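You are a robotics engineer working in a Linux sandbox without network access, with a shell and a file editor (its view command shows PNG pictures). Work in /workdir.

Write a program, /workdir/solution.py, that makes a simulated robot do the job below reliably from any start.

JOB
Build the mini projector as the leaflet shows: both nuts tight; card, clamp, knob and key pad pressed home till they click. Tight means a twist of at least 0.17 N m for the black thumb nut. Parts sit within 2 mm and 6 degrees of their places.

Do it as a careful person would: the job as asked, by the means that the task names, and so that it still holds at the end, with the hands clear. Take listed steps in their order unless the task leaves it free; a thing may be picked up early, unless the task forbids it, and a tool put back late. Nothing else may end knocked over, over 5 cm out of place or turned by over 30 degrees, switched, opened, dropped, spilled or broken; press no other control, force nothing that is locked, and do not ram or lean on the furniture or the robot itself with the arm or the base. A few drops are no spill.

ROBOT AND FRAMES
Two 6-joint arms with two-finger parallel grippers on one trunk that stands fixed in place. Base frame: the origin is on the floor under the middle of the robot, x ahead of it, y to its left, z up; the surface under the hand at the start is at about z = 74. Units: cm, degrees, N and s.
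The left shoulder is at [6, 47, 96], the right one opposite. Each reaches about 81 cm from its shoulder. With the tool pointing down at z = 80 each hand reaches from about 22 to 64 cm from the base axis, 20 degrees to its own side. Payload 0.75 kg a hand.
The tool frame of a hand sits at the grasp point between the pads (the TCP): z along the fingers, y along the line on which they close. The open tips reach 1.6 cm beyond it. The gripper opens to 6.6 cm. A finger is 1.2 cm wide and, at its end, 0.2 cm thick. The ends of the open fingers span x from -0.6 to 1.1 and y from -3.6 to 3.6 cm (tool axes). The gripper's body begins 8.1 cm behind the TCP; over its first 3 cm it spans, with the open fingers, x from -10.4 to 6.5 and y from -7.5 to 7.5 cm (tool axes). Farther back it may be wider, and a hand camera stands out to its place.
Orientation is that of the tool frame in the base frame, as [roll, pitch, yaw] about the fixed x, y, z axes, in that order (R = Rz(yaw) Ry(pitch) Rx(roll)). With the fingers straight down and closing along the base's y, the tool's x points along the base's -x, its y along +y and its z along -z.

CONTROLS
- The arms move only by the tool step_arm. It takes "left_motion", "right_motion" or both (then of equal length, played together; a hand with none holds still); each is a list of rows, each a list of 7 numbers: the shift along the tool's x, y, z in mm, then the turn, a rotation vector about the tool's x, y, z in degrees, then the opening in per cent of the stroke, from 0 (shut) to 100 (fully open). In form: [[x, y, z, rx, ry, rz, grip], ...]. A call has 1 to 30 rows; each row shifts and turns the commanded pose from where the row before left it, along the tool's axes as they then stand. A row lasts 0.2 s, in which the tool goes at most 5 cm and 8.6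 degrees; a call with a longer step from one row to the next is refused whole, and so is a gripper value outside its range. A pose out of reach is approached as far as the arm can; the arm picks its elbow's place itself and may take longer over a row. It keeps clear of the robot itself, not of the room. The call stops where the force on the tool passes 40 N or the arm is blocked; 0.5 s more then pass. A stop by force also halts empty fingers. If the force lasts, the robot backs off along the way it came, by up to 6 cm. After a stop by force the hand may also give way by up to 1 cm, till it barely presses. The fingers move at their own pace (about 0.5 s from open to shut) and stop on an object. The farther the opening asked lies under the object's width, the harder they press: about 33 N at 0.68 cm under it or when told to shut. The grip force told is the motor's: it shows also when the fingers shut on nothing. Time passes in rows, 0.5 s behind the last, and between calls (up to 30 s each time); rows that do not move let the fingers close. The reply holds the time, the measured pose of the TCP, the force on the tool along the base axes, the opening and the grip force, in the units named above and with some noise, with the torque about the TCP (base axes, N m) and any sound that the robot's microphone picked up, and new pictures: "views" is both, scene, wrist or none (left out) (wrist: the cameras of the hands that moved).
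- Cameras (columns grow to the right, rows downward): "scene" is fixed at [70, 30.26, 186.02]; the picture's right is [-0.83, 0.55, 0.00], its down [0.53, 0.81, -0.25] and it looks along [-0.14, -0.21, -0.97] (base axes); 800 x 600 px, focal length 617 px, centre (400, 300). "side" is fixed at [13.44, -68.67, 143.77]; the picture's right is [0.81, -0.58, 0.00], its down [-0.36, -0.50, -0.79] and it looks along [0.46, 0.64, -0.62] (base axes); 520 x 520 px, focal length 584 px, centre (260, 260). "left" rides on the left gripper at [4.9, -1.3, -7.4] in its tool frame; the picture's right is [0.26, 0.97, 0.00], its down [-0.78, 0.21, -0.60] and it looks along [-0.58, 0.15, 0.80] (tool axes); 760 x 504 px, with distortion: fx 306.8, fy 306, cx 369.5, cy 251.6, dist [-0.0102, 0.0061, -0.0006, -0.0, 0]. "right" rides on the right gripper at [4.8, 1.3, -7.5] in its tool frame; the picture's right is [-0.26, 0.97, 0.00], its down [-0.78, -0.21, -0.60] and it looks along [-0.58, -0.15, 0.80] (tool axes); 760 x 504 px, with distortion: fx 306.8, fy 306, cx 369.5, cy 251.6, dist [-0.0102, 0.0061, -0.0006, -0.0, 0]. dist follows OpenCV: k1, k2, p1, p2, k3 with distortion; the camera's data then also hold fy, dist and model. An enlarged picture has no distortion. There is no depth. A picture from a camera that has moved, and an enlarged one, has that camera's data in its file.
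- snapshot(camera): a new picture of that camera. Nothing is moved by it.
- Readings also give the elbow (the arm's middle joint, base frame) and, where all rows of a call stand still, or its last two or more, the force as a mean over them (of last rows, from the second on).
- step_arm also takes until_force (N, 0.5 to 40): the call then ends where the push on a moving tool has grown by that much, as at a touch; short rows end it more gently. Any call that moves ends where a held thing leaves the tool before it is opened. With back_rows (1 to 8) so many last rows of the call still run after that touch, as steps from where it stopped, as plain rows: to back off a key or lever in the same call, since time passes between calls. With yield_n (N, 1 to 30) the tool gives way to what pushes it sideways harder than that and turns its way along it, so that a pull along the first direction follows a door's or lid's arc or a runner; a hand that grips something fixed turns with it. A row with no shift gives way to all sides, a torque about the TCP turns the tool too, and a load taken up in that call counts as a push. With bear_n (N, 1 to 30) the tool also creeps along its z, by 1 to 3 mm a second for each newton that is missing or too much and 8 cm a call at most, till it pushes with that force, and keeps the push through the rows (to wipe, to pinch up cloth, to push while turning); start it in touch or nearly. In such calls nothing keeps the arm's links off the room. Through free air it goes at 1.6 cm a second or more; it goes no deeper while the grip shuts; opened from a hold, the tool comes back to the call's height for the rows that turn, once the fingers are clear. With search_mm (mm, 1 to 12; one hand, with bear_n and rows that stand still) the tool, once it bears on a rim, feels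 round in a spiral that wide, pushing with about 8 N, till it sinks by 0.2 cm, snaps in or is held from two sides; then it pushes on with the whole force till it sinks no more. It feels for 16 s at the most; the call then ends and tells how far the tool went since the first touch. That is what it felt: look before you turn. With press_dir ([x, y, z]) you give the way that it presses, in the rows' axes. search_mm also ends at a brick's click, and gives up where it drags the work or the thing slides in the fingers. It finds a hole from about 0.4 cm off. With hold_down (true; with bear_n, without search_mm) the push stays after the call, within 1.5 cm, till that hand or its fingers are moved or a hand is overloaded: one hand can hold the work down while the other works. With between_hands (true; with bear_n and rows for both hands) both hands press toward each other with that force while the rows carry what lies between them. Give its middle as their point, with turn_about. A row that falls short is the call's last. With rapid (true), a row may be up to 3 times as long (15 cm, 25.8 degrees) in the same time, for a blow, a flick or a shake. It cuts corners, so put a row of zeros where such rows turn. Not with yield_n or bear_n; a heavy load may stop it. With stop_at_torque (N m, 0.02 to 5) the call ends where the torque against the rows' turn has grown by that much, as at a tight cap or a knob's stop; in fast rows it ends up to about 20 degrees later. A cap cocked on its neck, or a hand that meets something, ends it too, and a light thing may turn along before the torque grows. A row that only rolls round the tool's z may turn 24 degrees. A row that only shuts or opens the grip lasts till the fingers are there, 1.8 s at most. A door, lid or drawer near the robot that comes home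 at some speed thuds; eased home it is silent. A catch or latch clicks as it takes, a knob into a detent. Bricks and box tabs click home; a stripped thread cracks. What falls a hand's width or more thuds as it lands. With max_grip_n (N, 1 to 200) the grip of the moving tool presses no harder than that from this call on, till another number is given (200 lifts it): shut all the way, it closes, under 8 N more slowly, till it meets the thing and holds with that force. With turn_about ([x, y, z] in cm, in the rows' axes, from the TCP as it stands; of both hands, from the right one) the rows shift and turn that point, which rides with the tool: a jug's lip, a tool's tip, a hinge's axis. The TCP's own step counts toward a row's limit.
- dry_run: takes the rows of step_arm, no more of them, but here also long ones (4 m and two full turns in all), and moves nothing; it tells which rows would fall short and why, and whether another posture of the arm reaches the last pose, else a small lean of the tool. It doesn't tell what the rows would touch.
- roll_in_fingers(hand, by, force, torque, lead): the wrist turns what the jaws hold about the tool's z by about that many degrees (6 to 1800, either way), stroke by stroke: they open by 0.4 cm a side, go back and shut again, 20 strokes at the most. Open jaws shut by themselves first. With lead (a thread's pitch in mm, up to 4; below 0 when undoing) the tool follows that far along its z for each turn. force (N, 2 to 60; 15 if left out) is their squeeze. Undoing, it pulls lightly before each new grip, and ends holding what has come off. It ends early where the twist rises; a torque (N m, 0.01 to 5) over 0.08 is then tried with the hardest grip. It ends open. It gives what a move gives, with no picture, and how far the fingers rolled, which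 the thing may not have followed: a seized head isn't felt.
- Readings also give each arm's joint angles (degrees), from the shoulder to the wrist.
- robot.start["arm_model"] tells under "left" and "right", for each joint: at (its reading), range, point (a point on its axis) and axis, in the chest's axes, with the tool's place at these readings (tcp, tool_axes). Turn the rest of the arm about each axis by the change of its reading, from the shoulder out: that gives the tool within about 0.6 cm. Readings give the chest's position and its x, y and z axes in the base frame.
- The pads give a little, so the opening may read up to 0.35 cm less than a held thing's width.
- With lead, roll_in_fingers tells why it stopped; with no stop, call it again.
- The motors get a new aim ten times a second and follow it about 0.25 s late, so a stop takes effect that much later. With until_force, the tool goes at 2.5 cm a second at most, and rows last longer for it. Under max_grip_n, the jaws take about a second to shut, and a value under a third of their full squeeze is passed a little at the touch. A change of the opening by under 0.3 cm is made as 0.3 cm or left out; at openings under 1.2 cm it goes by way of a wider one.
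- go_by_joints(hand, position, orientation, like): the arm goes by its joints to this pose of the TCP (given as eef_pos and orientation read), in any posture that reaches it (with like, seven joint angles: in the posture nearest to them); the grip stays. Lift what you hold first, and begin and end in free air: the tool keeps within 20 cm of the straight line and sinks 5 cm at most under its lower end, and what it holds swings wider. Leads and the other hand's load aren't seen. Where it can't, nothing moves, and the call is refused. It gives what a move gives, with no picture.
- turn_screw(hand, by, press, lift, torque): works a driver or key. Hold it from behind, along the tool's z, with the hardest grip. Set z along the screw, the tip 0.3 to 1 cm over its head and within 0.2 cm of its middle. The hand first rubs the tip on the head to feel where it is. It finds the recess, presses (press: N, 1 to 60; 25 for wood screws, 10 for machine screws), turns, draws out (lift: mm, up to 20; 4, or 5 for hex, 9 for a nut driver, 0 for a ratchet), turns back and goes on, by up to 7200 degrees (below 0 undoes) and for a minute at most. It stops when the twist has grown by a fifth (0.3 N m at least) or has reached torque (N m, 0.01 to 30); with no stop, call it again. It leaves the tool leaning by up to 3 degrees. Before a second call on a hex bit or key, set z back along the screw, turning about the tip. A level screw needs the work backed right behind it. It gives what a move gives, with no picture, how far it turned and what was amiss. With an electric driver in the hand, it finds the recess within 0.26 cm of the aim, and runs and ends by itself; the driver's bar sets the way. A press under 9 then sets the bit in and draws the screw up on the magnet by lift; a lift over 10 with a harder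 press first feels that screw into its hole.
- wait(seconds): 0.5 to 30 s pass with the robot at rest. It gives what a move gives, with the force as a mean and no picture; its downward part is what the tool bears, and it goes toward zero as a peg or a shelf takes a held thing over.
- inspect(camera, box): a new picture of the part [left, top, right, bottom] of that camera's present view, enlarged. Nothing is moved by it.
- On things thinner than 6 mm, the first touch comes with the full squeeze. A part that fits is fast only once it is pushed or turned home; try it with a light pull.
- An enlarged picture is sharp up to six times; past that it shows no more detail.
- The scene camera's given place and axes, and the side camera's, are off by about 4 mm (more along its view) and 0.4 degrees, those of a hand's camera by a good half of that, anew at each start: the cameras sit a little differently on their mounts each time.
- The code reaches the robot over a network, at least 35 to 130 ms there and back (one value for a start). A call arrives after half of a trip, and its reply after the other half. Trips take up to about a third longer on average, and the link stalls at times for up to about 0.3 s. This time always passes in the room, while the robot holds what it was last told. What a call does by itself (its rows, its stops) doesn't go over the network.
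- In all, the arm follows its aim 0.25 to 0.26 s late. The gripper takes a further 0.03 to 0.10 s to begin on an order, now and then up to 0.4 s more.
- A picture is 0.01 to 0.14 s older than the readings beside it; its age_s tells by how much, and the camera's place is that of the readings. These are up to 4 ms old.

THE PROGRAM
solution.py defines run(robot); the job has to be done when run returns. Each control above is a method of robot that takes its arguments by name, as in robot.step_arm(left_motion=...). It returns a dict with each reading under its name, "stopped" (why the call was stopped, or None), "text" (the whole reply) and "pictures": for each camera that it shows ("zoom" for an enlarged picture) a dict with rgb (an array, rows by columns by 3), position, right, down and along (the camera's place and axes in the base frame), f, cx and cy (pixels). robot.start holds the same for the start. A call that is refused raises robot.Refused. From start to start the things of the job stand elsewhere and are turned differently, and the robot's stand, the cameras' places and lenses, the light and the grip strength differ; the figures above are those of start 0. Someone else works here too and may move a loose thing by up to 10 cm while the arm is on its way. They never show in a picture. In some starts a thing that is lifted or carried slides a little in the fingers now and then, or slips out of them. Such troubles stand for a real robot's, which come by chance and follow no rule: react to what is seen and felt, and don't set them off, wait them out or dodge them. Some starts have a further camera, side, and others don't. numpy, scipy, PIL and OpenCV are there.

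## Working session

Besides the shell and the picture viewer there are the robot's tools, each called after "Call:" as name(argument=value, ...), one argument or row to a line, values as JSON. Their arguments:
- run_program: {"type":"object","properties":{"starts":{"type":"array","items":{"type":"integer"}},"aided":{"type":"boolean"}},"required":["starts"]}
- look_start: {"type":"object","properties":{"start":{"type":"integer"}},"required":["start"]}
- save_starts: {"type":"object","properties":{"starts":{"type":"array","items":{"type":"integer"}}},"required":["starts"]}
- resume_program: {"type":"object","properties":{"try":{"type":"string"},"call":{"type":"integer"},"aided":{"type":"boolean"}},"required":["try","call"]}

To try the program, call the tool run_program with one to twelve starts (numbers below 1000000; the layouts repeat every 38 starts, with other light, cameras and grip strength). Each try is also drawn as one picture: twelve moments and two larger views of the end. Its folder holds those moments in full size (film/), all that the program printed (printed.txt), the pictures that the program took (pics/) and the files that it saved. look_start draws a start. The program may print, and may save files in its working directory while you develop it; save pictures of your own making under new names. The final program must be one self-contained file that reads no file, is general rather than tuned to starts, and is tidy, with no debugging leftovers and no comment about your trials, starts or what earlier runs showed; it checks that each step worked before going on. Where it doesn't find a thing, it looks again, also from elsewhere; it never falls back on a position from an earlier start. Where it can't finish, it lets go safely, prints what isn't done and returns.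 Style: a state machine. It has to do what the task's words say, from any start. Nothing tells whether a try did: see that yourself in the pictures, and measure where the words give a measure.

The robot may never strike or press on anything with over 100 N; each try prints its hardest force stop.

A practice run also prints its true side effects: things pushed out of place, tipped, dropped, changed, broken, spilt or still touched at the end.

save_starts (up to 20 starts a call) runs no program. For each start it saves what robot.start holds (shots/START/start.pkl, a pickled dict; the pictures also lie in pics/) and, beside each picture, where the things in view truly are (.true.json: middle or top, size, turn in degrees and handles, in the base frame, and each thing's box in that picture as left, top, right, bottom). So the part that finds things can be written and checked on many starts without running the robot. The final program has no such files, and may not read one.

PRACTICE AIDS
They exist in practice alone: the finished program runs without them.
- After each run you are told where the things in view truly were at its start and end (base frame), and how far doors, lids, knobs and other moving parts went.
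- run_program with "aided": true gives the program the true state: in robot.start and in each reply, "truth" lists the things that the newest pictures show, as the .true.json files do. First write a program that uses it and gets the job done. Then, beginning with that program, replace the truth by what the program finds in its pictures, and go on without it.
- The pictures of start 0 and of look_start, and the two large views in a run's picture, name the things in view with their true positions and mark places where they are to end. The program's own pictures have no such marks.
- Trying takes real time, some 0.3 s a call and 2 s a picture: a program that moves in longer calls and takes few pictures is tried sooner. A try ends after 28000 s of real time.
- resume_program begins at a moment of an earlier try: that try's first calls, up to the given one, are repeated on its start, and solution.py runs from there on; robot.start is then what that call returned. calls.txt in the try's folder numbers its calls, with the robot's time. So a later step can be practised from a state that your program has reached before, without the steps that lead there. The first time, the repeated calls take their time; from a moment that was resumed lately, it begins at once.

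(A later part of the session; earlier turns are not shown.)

Call:
run_program(
  starts=[137,138,139,140,141,142,143,144,145,146,147,148],
)

```text
start 137: the program ran to its end; ended at 1243 s after 737 calls; force stops 0; side effects: none; picture: runs/057_start137/film.png
truly, at the start (base frame, cm): projector chassis middle [27.5, 6.3, 77.5], turned -63.0 degrees; finned lamp block middle [50.7, 21.9, 76.2], turned -33.0 degrees; reflector funnel middle [31.6, 51.8, 76.2], turned 28.0 degrees; grooved lens plate middle [39.5, 39.1, 76.8], turned -88.0 degrees; orange heat filter middle [39.8, 31.1, 76.8], turned -88.0 degrees; blue picture panel middle [39.4, 43.1, 76.8], turned -88.0 degrees; grooved lens plate middle [39.9, 27.1, 76.8], turned -88.0 degrees; green framed mirror middle [39.7, 35.1, 76.8], turned -88.0 degrees; cooling fan middle [56.0, 33.6, 76.0], turned 141.0 degrees; green main board middle [44.3, 5.0, 75.0], turned -97.0 degrees; speaker middle [47.0, 48.1, 75.1], turned 4.0 degrees; projector lens middle [23.0, -25.8, 75.8], turned -167.0 degrees; white projector cover middle [44.5, -27.7, 77.4], turned 176.0 degrees; red driver card middle [22.9, 31.4, 75.8], turned -113.0 degrees; yellow lens clamp middle [20.3, -12.7, 74.6], turned -29.0 degrees; black thumb nut middle [30.8, -23.0, 74.6], turned -40.0 degrees
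truly, at the end (base frame, cm): projector chassis middle [32.8, 4.9, 77.5], turned -92.0 degrees; finned lamp block middle [35.4, 12.5, 77.0], turned -92.0 degrees; reflector funnel middle [35.4, 9.5, 77.0], turned -92.0 degrees; grooved lens plate middle [35.3, 7.2, 77.0], turned -92.0 degrees; orange heat filter middle [35.3, 5.8, 77.0], turned -92.0 degrees; blue picture panel middle [35.2, 4.4, 77.0], turned -92.0 degrees; grooved lens plate middle [35.2, 3.0, 77.0], turned -92.0 degrees; green framed mirror middle [35.1, -1.0, 77.0], turned 133.0 degrees; cooling fan middle [29.7, 11.6, 76.8], turned 89.0 degrees; green main board middle [29.4, 7.9, 76.3], turned -92.0 degrees; speaker middle [29.3, 3.7, 75.9], turned -92.0 degrees; projector lens middle [27.9, -0.8, 77.4], turned -91.0 degrees; white projector cover middle [32.8, 4.8, 79.0], turned -92.0 degrees; red driver card middle [30.5, 8.2, 76.8], turned -92.0 degrees; yellow lens clamp middle [30.6, -0.9, 77.2], turned 89.0 degrees; black thumb nut middle [37.6, -3.6, 80.6], turned -3.0 degrees
grasp: the lens has moved
approach: the lens is not where it was
the projector is built

start 138: the program ran to its end; ended at 1426 s after 827 calls; force stops 0; side effects: none; picture: runs/057_start138/film.png
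truly, at the start (base frame, cm): projector chassis middle [58.3, 4.7, 77.5], turned -172.0 degrees; finned lamp block middle [34.5, 37.6, 76.2], turned -48.0 degrees; reflector funnel middle [43.3, 46.7, 76.2], turned 144.0 degrees; grooved lens plate middle [62.5, 36.1, 76.8], turned -105.0 degrees; orange heat filter middle [60.5, 28.3, 76.8], turned -105.0 degrees; blue picture panel middle [63.5, 40.0, 76.8], turned -105.0 degrees; grooved lens plate middle [59.5, 24.5, 76.8], turned -105.0 degrees; green framed mirror middle [61.5, 32.2, 76.8], turned -105.0 degrees; cooling fan middle [33.5, 7.4, 76.0], turned -115.0 degrees; green main board middle [49.4, 34.5, 75.0], turned -164.0 degrees; speaker middle [50.3, 53.9, 75.1], turned -106.0 degrees; projector lens middle [36.1, -10.5, 75.8], turned 138.0 degrees; white projector cover middle [59.8, -15.7, 77.4], turned -93.0 degrees; red driver card middle [36.1, 28.9, 75.8], turned -88.0 degrees; yellow lens clamp middle [37.9, 1.3, 74.6], turned -65.0 degrees; black thumb nut middle [35.6, -25.6, 74.6], turned -68.0 degrees
truly, at the end (base frame, cm): projector chassis middle [37.5, 5.3, 77.5], turned -91.0 degrees; finned lamp block middle [40.1, 12.9, 77.0], turned -91.0 degrees; reflector funnel middle [40.0, 10.0, 77.0], turned -92.0 degrees; grooved lens plate middle [40.0, 7.6, 77.0], turned -91.0 degrees; orange heat filter middle [40.0, 6.2, 77.0], turned 89.0 degrees; blue picture panel middle [39.9, 4.8, 77.0], turned 89.0 degrees; grooved lens plate middle [39.9, 3.4, 77.0], turned -91.0 degrees; green framed mirror middle [39.8, -0.6, 77.0], turned 134.0 degrees; cooling fan middle [34.4, 12.0, 76.8], turned 88.0 degrees; green main board middle [34.1, 8.3, 76.3], turned -91.0 degrees; speaker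 middle [34.0, 4.1, 75.9], turned 89.0 degrees; projector lens middle [32.8, -0.4, 77.4], turned -91.0 degrees; white projector cover middle [37.5, 5.4, 79.0], turned -91.0 degrees; red driver card middle [35.2, 8.6, 76.8], turned 88.0 degrees; yellow lens clamp middle [35.3, -0.4, 77.2], turned -91.0 degrees; black thumb nut middle [42.3, -3.1, 80.6], turned -145.0 degrees
grasp: the clamp has moved
approach: the clamp is not where it was
carry: a pose is out of reach
lift: the right arm stopped in row 8 (right hand): the held thing left the tool; the commanded pose is now the measured one
set_down: the left arm stopped in row 8 (left hand): the held thing left the tool; the commanded pose is now the measured one
the projector is built

start 139: the program ran to its end; ended at 1300 s after 776 calls; force stops 0; side effects: none; picture: runs/057_start139/film.png
truly, at the start (base frame, cm): projector chassis middle [40.0, 10.2, 77.5], turned -72.0 degrees; finned lamp block middle [36.5, 40.4, 76.2], turned -51.0 degrees; reflector funnel middle [48.1, 62.6, 76.2], turned 147.0 degrees; grooved lens plate middle [53.9, 45.7, 76.8], turned -70.0 degrees; orange heat filter middle [56.6, 38.1, 76.8], turned -70.0 degrees; blue picture panel middle [52.5, 49.4, 76.8], turned -70.0 degrees; grooved lens plate middle [58.0, 34.4, 76.8], turned -70.0 degrees; green framed mirror middle [55.3, 41.9, 76.8], turned -70.0 degrees; cooling fan middle [56.4, 22.4, 76.0], turned -102.0 degrees; green main board middle [68.6, 39.9, 75.0], turned 29.0 degrees; speaker middle [54.3, 15.5, 75.1], turned -61.0 degrees; projector lens middle [66.2, 4.0, 75.8], turned -117.0 degrees; white projector cover middle [69.2, -22.8, 77.4], turned 104.0 degrees; red driver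 card middle [34.0, 25.6, 75.8], turned -111.0 degrees; yellow lens clamp middle [54.0, 8.4, 74.6], turned 46.0 degrees; black thumb nut middle [63.5, 13.1, 74.6], turned -109.0 degrees
truly, at the end (base frame, cm): projector chassis middle [34.7, 12.6, 77.5], turned -88.0 degrees; finned lamp block middle [36.8, 20.4, 77.0], turned -88.0 degrees; reflector funnel middle [37.0, 17.5, 77.0], turned -88.0 degrees; grooved lens plate middle [37.0, 15.1, 77.0], turned -88.0 degrees; orange heat filter middle [37.1, 13.7, 77.0], turned -88.0 degrees; blue picture panel middle [37.1, 12.3, 77.0], turned -88.0 degrees; grooved lens plate middle [37.2, 10.9, 77.0], turned 92.0 degrees; green framed mirror middle [37.4, 6.9, 77.0], turned -43.0 degrees; cooling fan middle [31.2, 19.1, 76.8], turned 92.0 degrees; green main board middle [31.1, 15.4, 76.3], turned -88.0 degrees; speaker middle [31.3, 11.2, 75.9], turned -88.0 degrees; projector lens middle [30.2, 6.7, 77.4], turned -87.0 degrees; white projector cover middle [34.7, 12.6, 79.0], turned -88.0 degrees; red driver card middle [32.2, 15.9, 76.8], turned -90.0 degrees; yellow lens clamp middle [32.8, 6.8, 77.2], turned -89.0 degrees; black thumb nut middle [29.4, 20.8, 80.6], turned -70.0 degrees
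grasp: the lens has moved
approach: the lens is not where it was
carry: a pose is out of reach
carry: a pose is out of reach
the projector is built

start 140: the program ran to its end; ended at 1290 s after 755 calls; force stops 0; side effects: none; picture: runs/057_start140/film.png
truly, at the start (base frame, cm): projector chassis middle [43.8, 2.0, 77.5], turned 94.0 degrees; finned lamp block middle [53.0, 33.7, 76.2], turned -37.0 degrees; reflector funnel middle [28.1, -2.6, 76.2], turned -163.0 degrees; grooved lens plate middle [43.2, 42.0, 76.8], turned -86.0 degrees; orange heat filter middle [43.7, 34.0, 76.8], turned -86.0 degrees; blue picture panel middle [43.0, 46.0, 76.8], turned -86.0 degrees; grooved lens plate middle [44.0, 30.0, 76.8], turned -86.0 degrees; green framed mirror middle [43.5, 38.0, 76.8], turned -86.0 degrees; cooling fan middle [26.5, 53.5, 76.0], turned 175.0 degrees; green main board middle [21.0, 36.5, 75.0], turned -34.0 degrees; speaker middle [48.6, 18.9, 75.1], turned -53.0 degrees; projector lens middle [21.0, 14.1, 75.8], turned -7.0 degrees; white projector cover middle [45.9, -21.2, 77.4], turned -82.0 degrees; red driver card middle [32.9, 17.6, 75.8], turned -125.0 degrees; yellow lens clamp middle [26.5, 5.5, 74.6], turned -117.0 degrees; black thumb nut middle [32.9, -20.1, 74.6], turned -99.0 degrees
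truly, at the end (base frame, cm): projector chassis middle [36.8, 7.5, 77.5], turned -121.0 degrees; finned lamp block middle [42.8, 12.9, 77.0], turned -121.0 degrees; reflector funnel middle [41.3, 10.3, 77.0], turned -121.0 degrees; grooved lens plate middle [40.1, 8.3, 77.0], turned -121.0 degrees; orange heat filter middle [39.4, 7.1, 77.0], turned 59.0 degrees; blue picture panel middle [38.6, 5.9, 77.0], turned 59.0 degrees; grooved lens plate middle [37.9, 4.7, 77.0], turned 59.0 degrees; green framed mirror middle [35.9, 1.3, 77.0], turned 104.0 degrees; cooling fan middle [37.3, 14.9, 76.8], turned 59.0 degrees; green main board middle [35.3, 11.8, 76.3], turned -121.0 degrees; speaker middle [33.1, 8.2, 75.9], turned 59.0 degrees; projector lens middle [29.8, 5.0, 77.4], turned -121.0 degrees; white projector cover middle [36.7, 7.5, 79.0], turned -121.0 degrees; red driver card middle [36.4, 11.6, 76.8], turned -123.0 degrees; yellow lens clamp middle [32.0, 3.6, 77.2], turned -121.0 degrees; black thumb nut middle [36.8, -2.2, 80.6], turned -129.0 degrees
approach: the funnel is not where it was
the projector is built

start 141: the program ran to its end; ended at 1274 s after 752 calls; force stops 0; side effects: none; picture: runs/057_start141/film.png
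truly, at the start (base frame, cm): projector chassis middle [26.1, 10.9, 77.5], turned -106.0 degrees; finned lamp block middle [47.3, 8.8, 76.2], turned -169.0 degrees; reflector funnel middle [53.3, 24.4, 76.2], turned -179.0 degrees; grooved lens plate middle [42.2, 38.9, 76.8], turned -88.0 degrees; orange heat filter middle [42.5, 30.9, 76.8], turned -88.0 degrees; blue picture panel middle [42.1, 42.9, 76.8], turned -88.0 degrees; grooved lens plate middle [42.6, 26.9, 76.8], turned -88.0 degrees; green framed mirror middle [42.3, 34.9, 76.8], turned -88.0 degrees; cooling fan middle [35.1, 52.8, 76.0], turned -132.0 degrees; green main board middle [41.0, -4.4, 75.0], turned 74.0 degrees; speaker middle [24.3, 29.4, 75.1], turned 76.0 degrees; projector lens middle [32.7, -16.0, 75.8], turned 77.0 degrees; white projector cover middle [40.6, -29.8, 77.4], turned 90.0 degrees; red driver card middle [31.0, 32.4, 75.8], turned -117.0 degrees; yellow lens clamp middle [39.8, 13.7, 74.6], turned 152.0 degrees; black thumb nut middle [18.5, -25.3, 74.6], turned 138.0 degrees
truly, at the end (base frame, cm): projector chassis middle [33.6, 1.4, 77.5], turned 9.0 degrees; finned lamp block middle [25.7, 2.5, 77.0], turned 9.0 degrees; reflector funnel middle [28.6, 3.0, 77.0], turned 9.0 degrees; grooved lens plate middle [30.9, 3.4, 77.0], turned 9.0 degrees; orange heat filter middle [32.2, 3.6, 77.0], turned 9.0 degrees; blue picture panel middle [33.6, 3.8, 77.0], turned 9.0 degrees; grooved lens plate middle [35.0, 4.0, 77.0], turned 9.0 degrees; green framed mirror middle [39.0, 4.7, 77.0], turned 54.0 degrees; cooling fan middle [27.6, -2.9, 76.8], turned 9.0 degrees; green main board middle [31.3, -2.5, 76.3], turned 9.0 degrees; speaker middle [35.5, -1.9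, 75.9], turned -171.0 degrees; projector lens middle [40.0, -2.3, 77.4], turned 8.0 degrees; white projector cover middle [33.6, 1.3, 79.0], turned 9.0 degrees; red driver card middle [30.7, -1.5, 76.8], turned -172.0 degrees; yellow lens clamp middle [39.7, 0.2, 77.2], turned -171.0 degrees; black thumb nut middle [26.1, -4.9, 80.6], turned 12.0 degrees
the projector is built

start 142: the program ran to its end; ended at 1222 s after 752 calls; force stops 0; side effects: none; picture: runs/057_start142/film.png
truly, at the start (base frame, cm): projector chassis middle [39.8, -1.2, 77.5], turned -96.0 degrees; finned lamp block middle [51.4, 15.0, 76.2], turned -103.0 degrees; reflector funnel middle [27.2, 2.2, 76.2], turned 19.0 degrees; grooved lens plate middle [46.0, 41.2, 76.8], turned -81.0 degrees; orange heat filter middle [47.3, 33.3, 76.8], turned -81.0 degrees; blue picture panel middle [45.4, 45.2, 76.8], turned -81.0 degrees; grooved lens plate middle [47.9, 29.4, 76.8], turned -81.0 degrees; green framed mirror middle [46.6, 37.3, 76.8], turned -81.0 degrees; cooling fan middle [56.8, 25.8, 76.0], turned -180.0 degrees; green main board middle [25.2, 32.2, 75.0], turned -10.0 degrees; speaker middle [39.4, 17.5, 75.1], turned -91.0 degrees; projector lens middle [56.9, 2.6, 75.8], turned 89.0 degrees; white projector cover middle [57.1, -23.8, 77.4], turned -87.0 degrees; red driver card middle [25.6, 15.5, 75.8], turned -93.0 degrees; yellow lens clamp middle [23.3, -6.7, 74.6], turned 151.0 degrees; black thumb nut middle [28.9, -28.9, 74.6], turned 86.0 degrees
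truly, at the end (base frame, cm): projector chassis middle [34.5, 3.7, 77.5], turned -113.0 degrees; finned lamp block middle [39.7, 9.9, 77.0], turned -112.0 degrees; reflector funnel middle [38.6, 7.1, 77.0], turned -112.0 degrees; grooved lens plate middle [37.7, 5.0, 77.0], turned -112.0 degrees; orange heat filter middle [37.2, 3.7, 77.0], turned 67.0 degrees; blue picture panel middle [36.6, 2.4, 77.0], turned 67.0 degrees; grooved lens plate middle [36.1, 1.1, 77.0], turned 67.0 degrees; green framed mirror middle [34.6, -2.6, 77.0], turned 113.0 degrees; cooling fan middle [34.0, 11.0, 76.8], turned -112.0 degrees; green main board middle [32.4, 7.7, 76.3], turned -113.0 degrees; speaker middle [30.8, 3.8, 75.9], turned -112.0 degrees; projector lens middle [28.0, 0.1, 77.4], turned -113.0 degrees; white projector cover middle [34.5, 3.7, 79.0], turned -113.0 degrees; red driver card middle [33.6, 7.6, 76.8], turned 66.0 degrees; yellow lens clamp middle [30.4, -0.9, 77.2], turned 68.0 degrees; black thumb nut middle [33.1, 13.3, 80.6], turned -28.0 degrees
screw: the nut is not tight yet
the projector is built

start 143: the program ran to its end; ended at 1385 s after 809 calls; force stops 0; side effects: none; picture: runs/057_start143/film.png
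truly, at the start (base frame, cm): projector chassis middle [49.5, -3.9, 77.5], turned -156.0 degrees; finned lamp block middle [35.1, 25.2, 76.2], turned -156.0 degrees; reflector funnel middle [41.1, 30.4, 76.2], turned 6.0 degrees; grooved lens plate middle [53.0, 26.6, 76.8], turned -104.0 degrees; orange heat filter middle [51.1, 18.8, 76.8], turned -104.0 degrees; blue picture panel middle [54.0, 30.5, 76.8], turned -104.0 degrees; grooved lens plate middle [50.1, 15.0, 76.8], turned -104.0 degrees; green framed mirror middle [52.1, 22.7, 76.8], turned -104.0 degrees; cooling fan middle [42.4, 41.4, 76.0], turned 4.0 degrees; green main board middle [25.7, 5.3, 75.0], turned -69.0 degrees; speaker middle [33.8, -0.7, 75.1], turned 80.0 degrees; projector lens middle [34.8, -44.8, 75.8], turned -68.0 degrees; white projector cover middle [48.0, -32.4, 77.4], turned -89.0 degrees; red driver card middle [33.4, 16.7, 75.8], turned -91.0 degrees; yellow lens clamp middle [22.3, -19.7, 76.4], turned -83.0 degrees; black thumb nut middle [33.7, -33.3, 74.6], turned -62.0 degrees
truly, at the end (base frame, cm): projector chassis middle [35.5, 2.4, 77.5], turned -95.0 degrees; finned lamp block middle [38.5, 9.8, 77.0], turned -95.0 degrees; reflector funnel middle [38.3, 6.9, 77.0], turned -95.0 degrees; grooved lens plate middle [38.1, 4.6, 77.0], turned -95.0 degrees; orange heat filter middle [37.9, 3.2, 77.0], turned 85.0 degrees; blue picture panel middle [37.8, 1.8, 77.0], turned 85.0 degrees; grooved lens plate middle [37.7, 0.4, 77.0], turned -95.0 degrees; green framed mirror middle [37.4, -3.6, 77.0], turned 130.0 degrees; cooling fan middle [32.7, 9.3, 76.8], turned -95.0 degrees; green main board middle [32.2, 5.6, 76.3], turned -95.0 degrees; speaker middle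 [31.9, 1.4, 75.9], turned 85.0 degrees; projector lens middle [30.3, -3.0, 77.4], turned -97.0 degrees; white projector cover middle [35.5, 2.4, 79.0], turned -95.0 degrees; red driver card middle [33.4, 5.9, 76.8], turned 85.0 degrees; yellow lens clamp middle [32.9, -3.2, 77.2], turned 85.0 degrees; black thumb nut middle [39.7, -6.3, 80.6], turned -153.0 degrees
grasp: the knob has moved
approach: the knob is not where it was
the projector is built

start 144: the program ran to its end; ended at 1314 s after 758 calls; force stops 0; side effects: none; picture: runs/057_start144/film.png
truly, at the start (base frame, cm): projector chassis middle [43.4, -0.3, 77.5], turned -92.0 degrees; finned lamp block middle [52.4, 14.0, 76.2], turned 89.0 degrees; reflector funnel middle [31.1, -0.3, 76.2], turned 137.0 degrees; grooved lens plate middle [50.5, 35.2, 76.8], turned -79.0 degrees; orange heat filter middle [52.0, 27.3, 76.8], turned -79.0 degrees; blue picture panel middle [49.8, 39.1, 76.8], turned -79.0 degrees; grooved lens plate middle [52.7, 23.4, 76.8], turned -79.0 degrees; green framed mirror middle [51.3, 31.3, 76.8], turned -79.0 degrees; cooling fan middle [61.5, 7.1, 76.0], turned 50.0 degrees; green main board middle [62.0, 26.0, 75.0], turned -70.0 degrees; speaker middle [67.9, 34.8, 75.1], turned 151.0 degrees; projector lens middle [57.3, -4.7, 75.8], turned -85.0 degrees; white projector cover middle [54.9, -23.4, 77.4], turned -95.0 degrees; red driver card middle [32.3, 15.7, 75.8], turned -52.0 degrees; yellow lens clamp middle [55.4, 4.5, 74.6], turned 40.0 degrees; black thumb nut middle [37.8, -25.6, 74.6], turned 148.0 degrees
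truly, at the end (base frame, cm): projector chassis middle [36.2, 1.9, 77.5], turned 8.0 degrees; finned lamp block middle [28.3, 3.3, 77.0], turned 8.0 degrees; reflector funnel middle [31.2, 3.7, 77.0], turned 8.0 degrees; grooved lens plate middle [33.6, 4.0, 77.0], turned 8.0 degrees; orange heat filter middle [34.9, 4.2, 77.0], turned 8.0 degrees; blue picture panel middle [36.3, 4.4, 77.0], turned 7.0 degrees; grooved lens plate middle [37.7, 4.6, 77.0], turned -173.0 degrees; green framed mirror middle [41.7, 5.1, 77.0], turned 52.0 degrees; cooling fan middle [30.1, -2.2, 76.8], turned 8.0 degrees; green main board middle [33.8, -1.9, 76.3], turned 8.0 degrees; speaker middle [38.0, -1.3, 75.9], turned -172.0 degrees; projector lens middle [42.6, -1.9, 77.4], turned 7.0 degrees; white projector cover middle [36.2, 1.9, 79.0], turned 8.0 degrees; red driver card middle [33.3, -0.8, 76.8], turned 7.0 degrees; yellow lens clamp middle [42.3, 0.6, 77.2], turned 7.0 degrees; black thumb nut middle [43.8, 8.0, 80.6], turned -141.0 degrees
insert: the lens has turned in the fingers
grasp: the nut has moved
approach: the nut is not where it was
the projector is built

start 145: the program ran to its end; ended at 1343 s after 753 calls; force stops 0; side effects: none; picture: runs/057_start145/film.png
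truly, at the start (base frame, cm): projector chassis middle [36.0, 14.3, 77.5], turned 175.0 degrees; finned lamp block middle [30.5, 44.3, 76.2], turned 50.0 degrees; reflector funnel middle [63.8, 41.7, 76.2], turned -163.0 degrees; grooved lens plate middle [47.5, 44.3, 76.8], turned -88.0 degrees; orange heat filter middle [47.8, 36.3, 76.8], turned -88.0 degrees; blue picture panel middle [47.4, 48.3, 76.8], turned -88.0 degrees; grooved lens plate middle [48.0, 32.3, 76.8], turned -88.0 degrees; green framed mirror middle [47.7, 40.3, 76.8], turned -88.0 degrees; cooling fan middle [23.9, 35.2, 76.0], turned -119.0 degrees; green main board middle [59.6, 52.0, 75.0], turned -6.0 degrees; speaker middle [51.5, 19.8, 75.1], turned 14.0 degrees; projector lens middle [53.7, -2.5, 75.8], turned 165.0 degrees; white projector cover middle [62.0, -22.2, 77.4], turned -105.0 degrees; red driver card middle [26.7, 28.0, 75.8], turned -94.0 degrees; yellow lens clamp middle [36.0, -34.5, 74.6], turned -76.0 degrees; black thumb nut middle [42.9, -20.8, 74.6], turned 42.0 degrees
truly, at the end (base frame, cm): projector chassis middle [30.6, 6.0, 77.5], turned -159.0 degrees; finned lamp block middle [38.7, 6.5, 77.0], turned -159.0 degrees; reflector funnel middle [35.9, 5.5, 77.0], turned -159.0 degrees; grooved lens plate middle [33.7, 4.7, 77.0], turned -159.0 degrees; orange heat filter middle [32.4, 4.2, 77.0], turned -159.0 degrees; blue picture panel middle [31.1, 3.7, 77.0], turned -159.0 degrees; grooved lens plate middle [29.8, 3.1, 77.0], turned -159.0 degrees; green framed mirror middle [26.1, 1.8, 77.0], turned -114.0 degrees; cooling fan middle [35.7, 11.5, 76.8], turned 21.0 degrees; green main board middle [32.1, 10.3, 76.3], turned -159.0 degrees; speaker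 middle [28.2, 8.9, 75.9], turned -159.0 degrees; projector lens middle [23.6, 8.4, 77.4], turned -160.0 degrees; white projector cover middle [30.6, 6.0, 79.0], turned -159.0 degrees; red driver card middle [32.9, 9.5, 76.8], turned -160.0 degrees; yellow lens clamp middle [24.5, 5.9, 77.2], turned -159.0 degrees; black thumb nut middle [24.6, -1.6, 80.6], turned -127.0 degrees
grasp: the funnel has moved
approach: the funnel is not where it was
approach: the lamp is not where it was
the projector is built

start 146: the program ran to its end; ended at 1214 s after 720 calls; force stops 0; side effects: none; picture: runs/057_start146/film.png
truly, at the start (base frame, cm): projector chassis middle [46.0, 14.6, 77.5], turned -91.0 degrees; finned lamp block middle [39.5, 51.3, 76.2], turned 25.0 degrees; reflector funnel middle [30.1, 43.5, 76.2], turned -108.0 degrees; grooved lens plate middle [52.0, 47.5, 76.8], turned -88.0 degrees; orange heat filter middle [52.2, 39.6, 76.8], turned -88.0 degrees; blue picture panel middle [51.9, 51.5, 76.8], turned -88.0 degrees; grooved lens plate middle [52.3, 35.6, 76.8], turned -88.0 degrees; green framed mirror middle [52.1, 43.6, 76.8], turned -88.0 degrees; cooling fan middle [62.1, 19.9, 76.0], turned 122.0 degrees; green main board middle [43.3, 36.8, 75.0], turned 121.0 degrees; speaker middle [48.7, 61.3, 75.1], turned 25.0 degrees; projector lens middle [32.0, 18.1, 75.8], turned -149.0 degrees; white projector cover middle [65.4, -20.8, 77.4], turned 80.0 degrees; red driver card middle [33.9, 28.8, 75.8], turned -88.0 degrees; yellow lens clamp middle [38.1, -19.7, 74.6], turned 44.0 degrees; black thumb nut middle [55.7, 8.3, 74.6], turned 124.0 degrees
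truly, at the end (base frame, cm): projector chassis middle [35.9, 8.4, 77.5], turned -144.0 degrees; finned lamp block middle [43.6, 10.9, 77.0], turned -144.0 degrees; reflector funnel middle [41.2, 9.2, 77.0], turned -144.0 degrees; grooved lens plate middle [39.3, 7.8, 77.0], turned -144.0 degrees; orange heat filter middle [38.1, 7.0, 77.0], turned -144.0 degrees; blue picture panel middle [37.0, 6.2, 77.0], turned 36.0 degrees; grooved lens plate middle [35.9, 5.4, 77.0], turned -144.0 degrees; green framed mirror middle [32.6, 3.1, 77.0], turned -99.0 degrees; cooling fan middle [39.4, 14.9, 76.8], turned -144.0 degrees; green main board middle [36.3, 12.9, 76.3], turned -144.0 degrees; speaker middle [32.9, 10.5, 75.9], turned -144.0 degrees; projector lens middle [28.5, 8.8, 77.4], turned -144.0 degrees; white projector cover middle [36.0, 8.4, 79.0], turned -144.0 degrees; red driver card middle [37.2, 12.3, 76.8], turned -146.0 degrees; yellow lens clamp middle [30.0, 6.7, 77.2], turned 36.0 degrees; black thumb nut middle [39.8, 17.3, 80.6], turned 31.0 degrees
the projector is built

start 147: the program ran to its end; ended at 1231 s after 725 calls; force stops 0; side effects: none; picture: runs/057_start147/film.png
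truly, at the start (base frame, cm): projector chassis middle [44.6, 18.8, 77.5], turned -90.0 degrees; finned lamp block middle [36.8, 44.4, 76.2], turned -17.0 degrees; reflector funnel middle [57.4, 24.3, 76.2], turned -9.0 degrees; grooved lens plate middle [53.6, 52.8, 76.8], turned -92.0 degrees; orange heat filter middle [53.4, 44.8, 76.8], turned -92.0 degrees; blue picture panel middle [53.8, 56.8, 76.8], turned -92.0 degrees; grooved lens plate middle [53.3, 40.8, 76.8], turned -92.0 degrees; green framed mirror middle [53.5, 48.8, 76.8], turned -92.0 degrees; cooling fan middle [59.9, 14.7, 76.0], turned 172.0 degrees; green main board middle [61.8, 43.4, 75.0], turned -85.0 degrees; speaker middle [45.0, 59.6, 75.1], turned -165.0 degrees; projector lens middle [42.2, -28.3, 75.8], turned -40.0 degrees; white projector cover middle [60.0, -21.4, 77.4], turned -163.0 degrees; red driver card middle [40.8, 33.3, 75.8], turned -104.0 degrees; yellow lens clamp middle [29.7, 27.0, 74.6], turned -34.0 degrees; black thumb nut middle [30.9, -9.3, 74.6], turned 93.0 degrees
truly, at the end (base frame, cm): projector chassis middle [34.5, 11.5, 77.5], turned -159.0 degrees; finned lamp block middle [42.6, 12.1, 77.0], turned -159.0 degrees; reflector funnel middle [39.8, 11.0, 77.0], turned -159.0 degrees; grooved lens plate middle [37.7, 10.2, 77.0], turned -159.0 degrees; orange heat filter middle [36.4, 9.7, 77.0], turned -159.0 degrees; blue picture panel middle [35.1, 9.1, 77.0], turned -159.0 degrees; grooved lens plate middle [33.8, 8.6, 77.0], turned -159.0 degrees; green framed mirror middle [30.0, 7.2, 77.0], turned -114.0 degrees; cooling fan middle [39.5, 17.0, 76.8], turned -159.0 degrees; green main board middle [36.0, 15.8, 76.3], turned -159.0 degrees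; speaker middle [32.1, 14.3, 75.9], turned 21.0 degrees; projector lens middle [27.5, 13.8, 77.4], turned -158.0 degrees; white projector cover middle [34.6, 11.6, 79.0], turned -159.0 degrees; red driver card middle [36.7, 15.0, 76.8], turned -160.0 degrees; yellow lens clamp middle [28.4, 11.4, 77.2], turned -159.0 degrees; black thumb nut middle [40.6, 19.2, 80.6], turned -77.0 degrees
the projector is built

start 148: the program ran to its end; ended at 4843 s after 2293 calls; force stops 0; side effects: none; picture: runs/057_start148/film.png
truly, at the start (base frame, cm): projector chassis middle [48.6, 5.5, 77.5], turned 24.0 degrees; finned lamp block middle [57.6, 45.5, 76.2], turned 114.0 degrees; reflector funnel middle [56.1, 36.5, 76.2], turned -39.0 degrees; grooved lens plate middle [45.3, 35.3, 76.8], turned -105.0 degrees; orange heat filter middle [43.3, 27.5, 76.8], turned -105.0 degrees; blue picture panel middle [46.4, 39.1, 76.8], turned -105.0 degrees; grooved lens plate middle [42.2, 23.7, 76.8], turned -105.0 degrees; green framed mirror middle [44.3, 31.4, 76.8], turned -105.0 degrees; cooling fan middle [31.2, 41.2, 76.0], turned -69.0 degrees; green main board middle [32.1, 11.8, 75.0], turned 77.0 degrees; speaker middle [29.0, 29.0, 75.1], turned -158.0 degrees; projector lens middle [47.2, -10.3, 75.8], turned -163.0 degrees; white projector cover middle [45.6, -34.4, 77.4], turned 93.0 degrees; red driver card middle [28.0, 19.9, 75.8], turned -92.0 degrees; yellow lens clamp middle [30.3, -0.4, 74.6], turned 57.0 degrees; black thumb nut middle [36.0, -44.7, 74.6], turned 177.0 degrees
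truly, at the end (base frame, cm): projector chassis middle [48.6, 5.5, 77.5], turned 24.0 degrees; finned lamp block middle [57.6, 45.5, 76.2], turned 114.0 degrees; reflector funnel middle [56.1, 36.5, 76.2], turned -39.0 degrees; grooved lens plate middle [45.3, 35.3, 76.8], turned -105.0 degrees; orange heat filter middle [43.3, 27.5, 76.8], turned -105.0 degrees; blue picture panel middle [46.4, 39.1, 76.8], turned -105.0 degrees; grooved lens plate middle [42.2, 23.7, 76.8], turned -105.0 degrees; green framed mirror middle [44.3, 31.4, 76.8], turned -105.0 degrees; cooling fan middle [31.2, 41.2, 76.0], turned -69.0 degrees; green main board middle [32.1, 11.8, 75.0], turned 77.0 degrees; speaker middle [29.0, 29.0, 75.1], turned -158.0 degrees; projector lens middle [47.2, -10.3, 75.8], turned -163.0 degrees; white projector cover middle [45.6, -34.4, 77.4], turned 93.0 degrees; red driver card middle [28.0, 19.9, 75.8], turned -92.0 degrees; yellow lens clamp middle [30.3, -0.4, 74.6], turned 57.0 degrees; black thumb nut middle [36.0, -44.7, 74.6], turned 177.0 degrees
sweep: cannot find the knob, nut
examine: the knob is not where it was
examine: the knob is not where it was
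examine: the knob is not where it was
examine: the knob is not where it was
sweep: cannot find the knob
examine: the knob is not where it was
examine: the knob is not where it was
examine: the knob is not where it was
examine: the knob is not where it was
examine: the knob is not where it was
examine: the knob is not where it was
examine: the knob is not where it was
examine: the knob is not where it was
examine: the knob is not where it was
examine: the knob is not where it was
examine: the knob is not where it was
examine: the knob is not where it was
examine: the knob is not where it was
examine: the knob is not where it was
examine: the knob is not where it was
examine: the knob is not where it was
examine: the knob is not where it was
examine: the knob is not where it was
examine: the knob is not where it was
examine: the knob is not where it was
examine: the knob is not where it was
examine: the knob is not where it was
examine: the knob is not where it was
examine: the knob is not where it was
examine: the knob is not where it was
examine: the knob is not where it was
examine: the knob is not where it was
examine: the knob is not where it was
examine: the knob is not where it was
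examine: the knob is not where it was
examine: the knob is not where it was
examine: the knob is not where it was
examine: the knob is not where it was
examine: the knob is not where it was
not done: board, speaker, card, funnel, lamp, orange plate, white plate, white plate, blue plate, fan, mirror, lens, clamp, cover, nut, nut, keypad, knob
```

```bash
cd /workdir; ls runs/057_start148 | head; ls runs/057_start148/pics | wc -l; ls runs/057_start148/pics | head -60; head -60 runs/057_start148/calls.txt | cut -c1-160
```

```text
calls.txt
film
film.png
pics
printed.txt
solution.py
3962
000_left.json
000_left.png
000_right.json
000_right.png
000_scene.json
000_scene.png
000_side.json
000_side.png
004_zoom.json
004_zoom.png
005_zoom.json
005_zoom.png
006_zoom.json
006_zoom.png
007_zoom.json
007_zoom.png
008_zoom.json
008_zoom.png
010_zoom.json
010_zoom.png
011_zoom.json
011_zoom.png
012_zoom.json
012_zoom.png
013_zoom.json
013_zoom.png
015_zoom.json
015_zoom.png
016_zoom.json
016_zoom.png
017_zoom.json
017_zoom.png
018_zoom.json
018_zoom.png
019_zoom.json
019_zoom.png
021_zoom.json
021_zoom.png
022_zoom.json
022_zoom.png
023_zoom.json
023_zoom.png
024_zoom.json
024_zoom.png
028_zoom.json
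028_zoom.png
031_zoom.json
031_zoom.png
033_zoom.json
033_zoom.png
036_zoom.json
036_zoom.png
037_zoom.json
037_zoom.png
038_zoom.json
038_zoom.png
043_zoom.json
043_zoom.png
045_zoom.json
045_zoom.png
1 3.0 s go_by_joints
2 6.3 s go_by_joints
3 6.4 s inspect
4 7.6 s inspect
5 8.7 s inspect
6 10.4 s inspect
7 12.3 s inspect
8 14.2 s inspect
9 15.2 s inspect
10 16.1 s inspect
11 17.3 s inspect
12 18.6 s inspect
13 19.5 s inspect
14 20.9 s inspect
15 22.1 s inspect
16 23.5 s inspect
17 24.7 s inspect
18 26.3 s inspect
19 27.1 s inspect
20 28.2 s inspect
21 35.4 s step_arm
22 36.5 s step_arm
23 36.6 s inspect
24 40.8 s step_arm
25 40.9 s inspect
26 45.0 s step_arm
27 45.1 s inspect
28 48.2 s step_arm
29 48.3 s inspect
30 48.5 s inspect
31 49.1 s inspect
32 56.2 s step_arm
33 61.4 s step_arm
34 61.5 s inspect
35 65.4 s step_arm
36 65.6 s inspect
37 69.2 s step_arm
38 69.3 s inspect
39 74.3 s step_arm
40 74.4 s inspect
41 74.6 s inspect
42 75.2 s inspect
43 82.3 s step_arm
44 86.5 s step_arm
45 86.6 s inspect
46 86.8 s inspect
47 87.5 s inspect
48 92.3 s step_arm
49 96.8 s step_arm
50 96.9 s inspect
51 101.5 s step_arm
52 107.1 s step_arm
53 107.2 s inspect
54 107.4 s inspect
55 107.8 s inspect
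56 108.1 s inspect
57 108.8 s inspect
58 109.2 s inspect
59 109.7 s inspect
60 115.8 s step_arm
```

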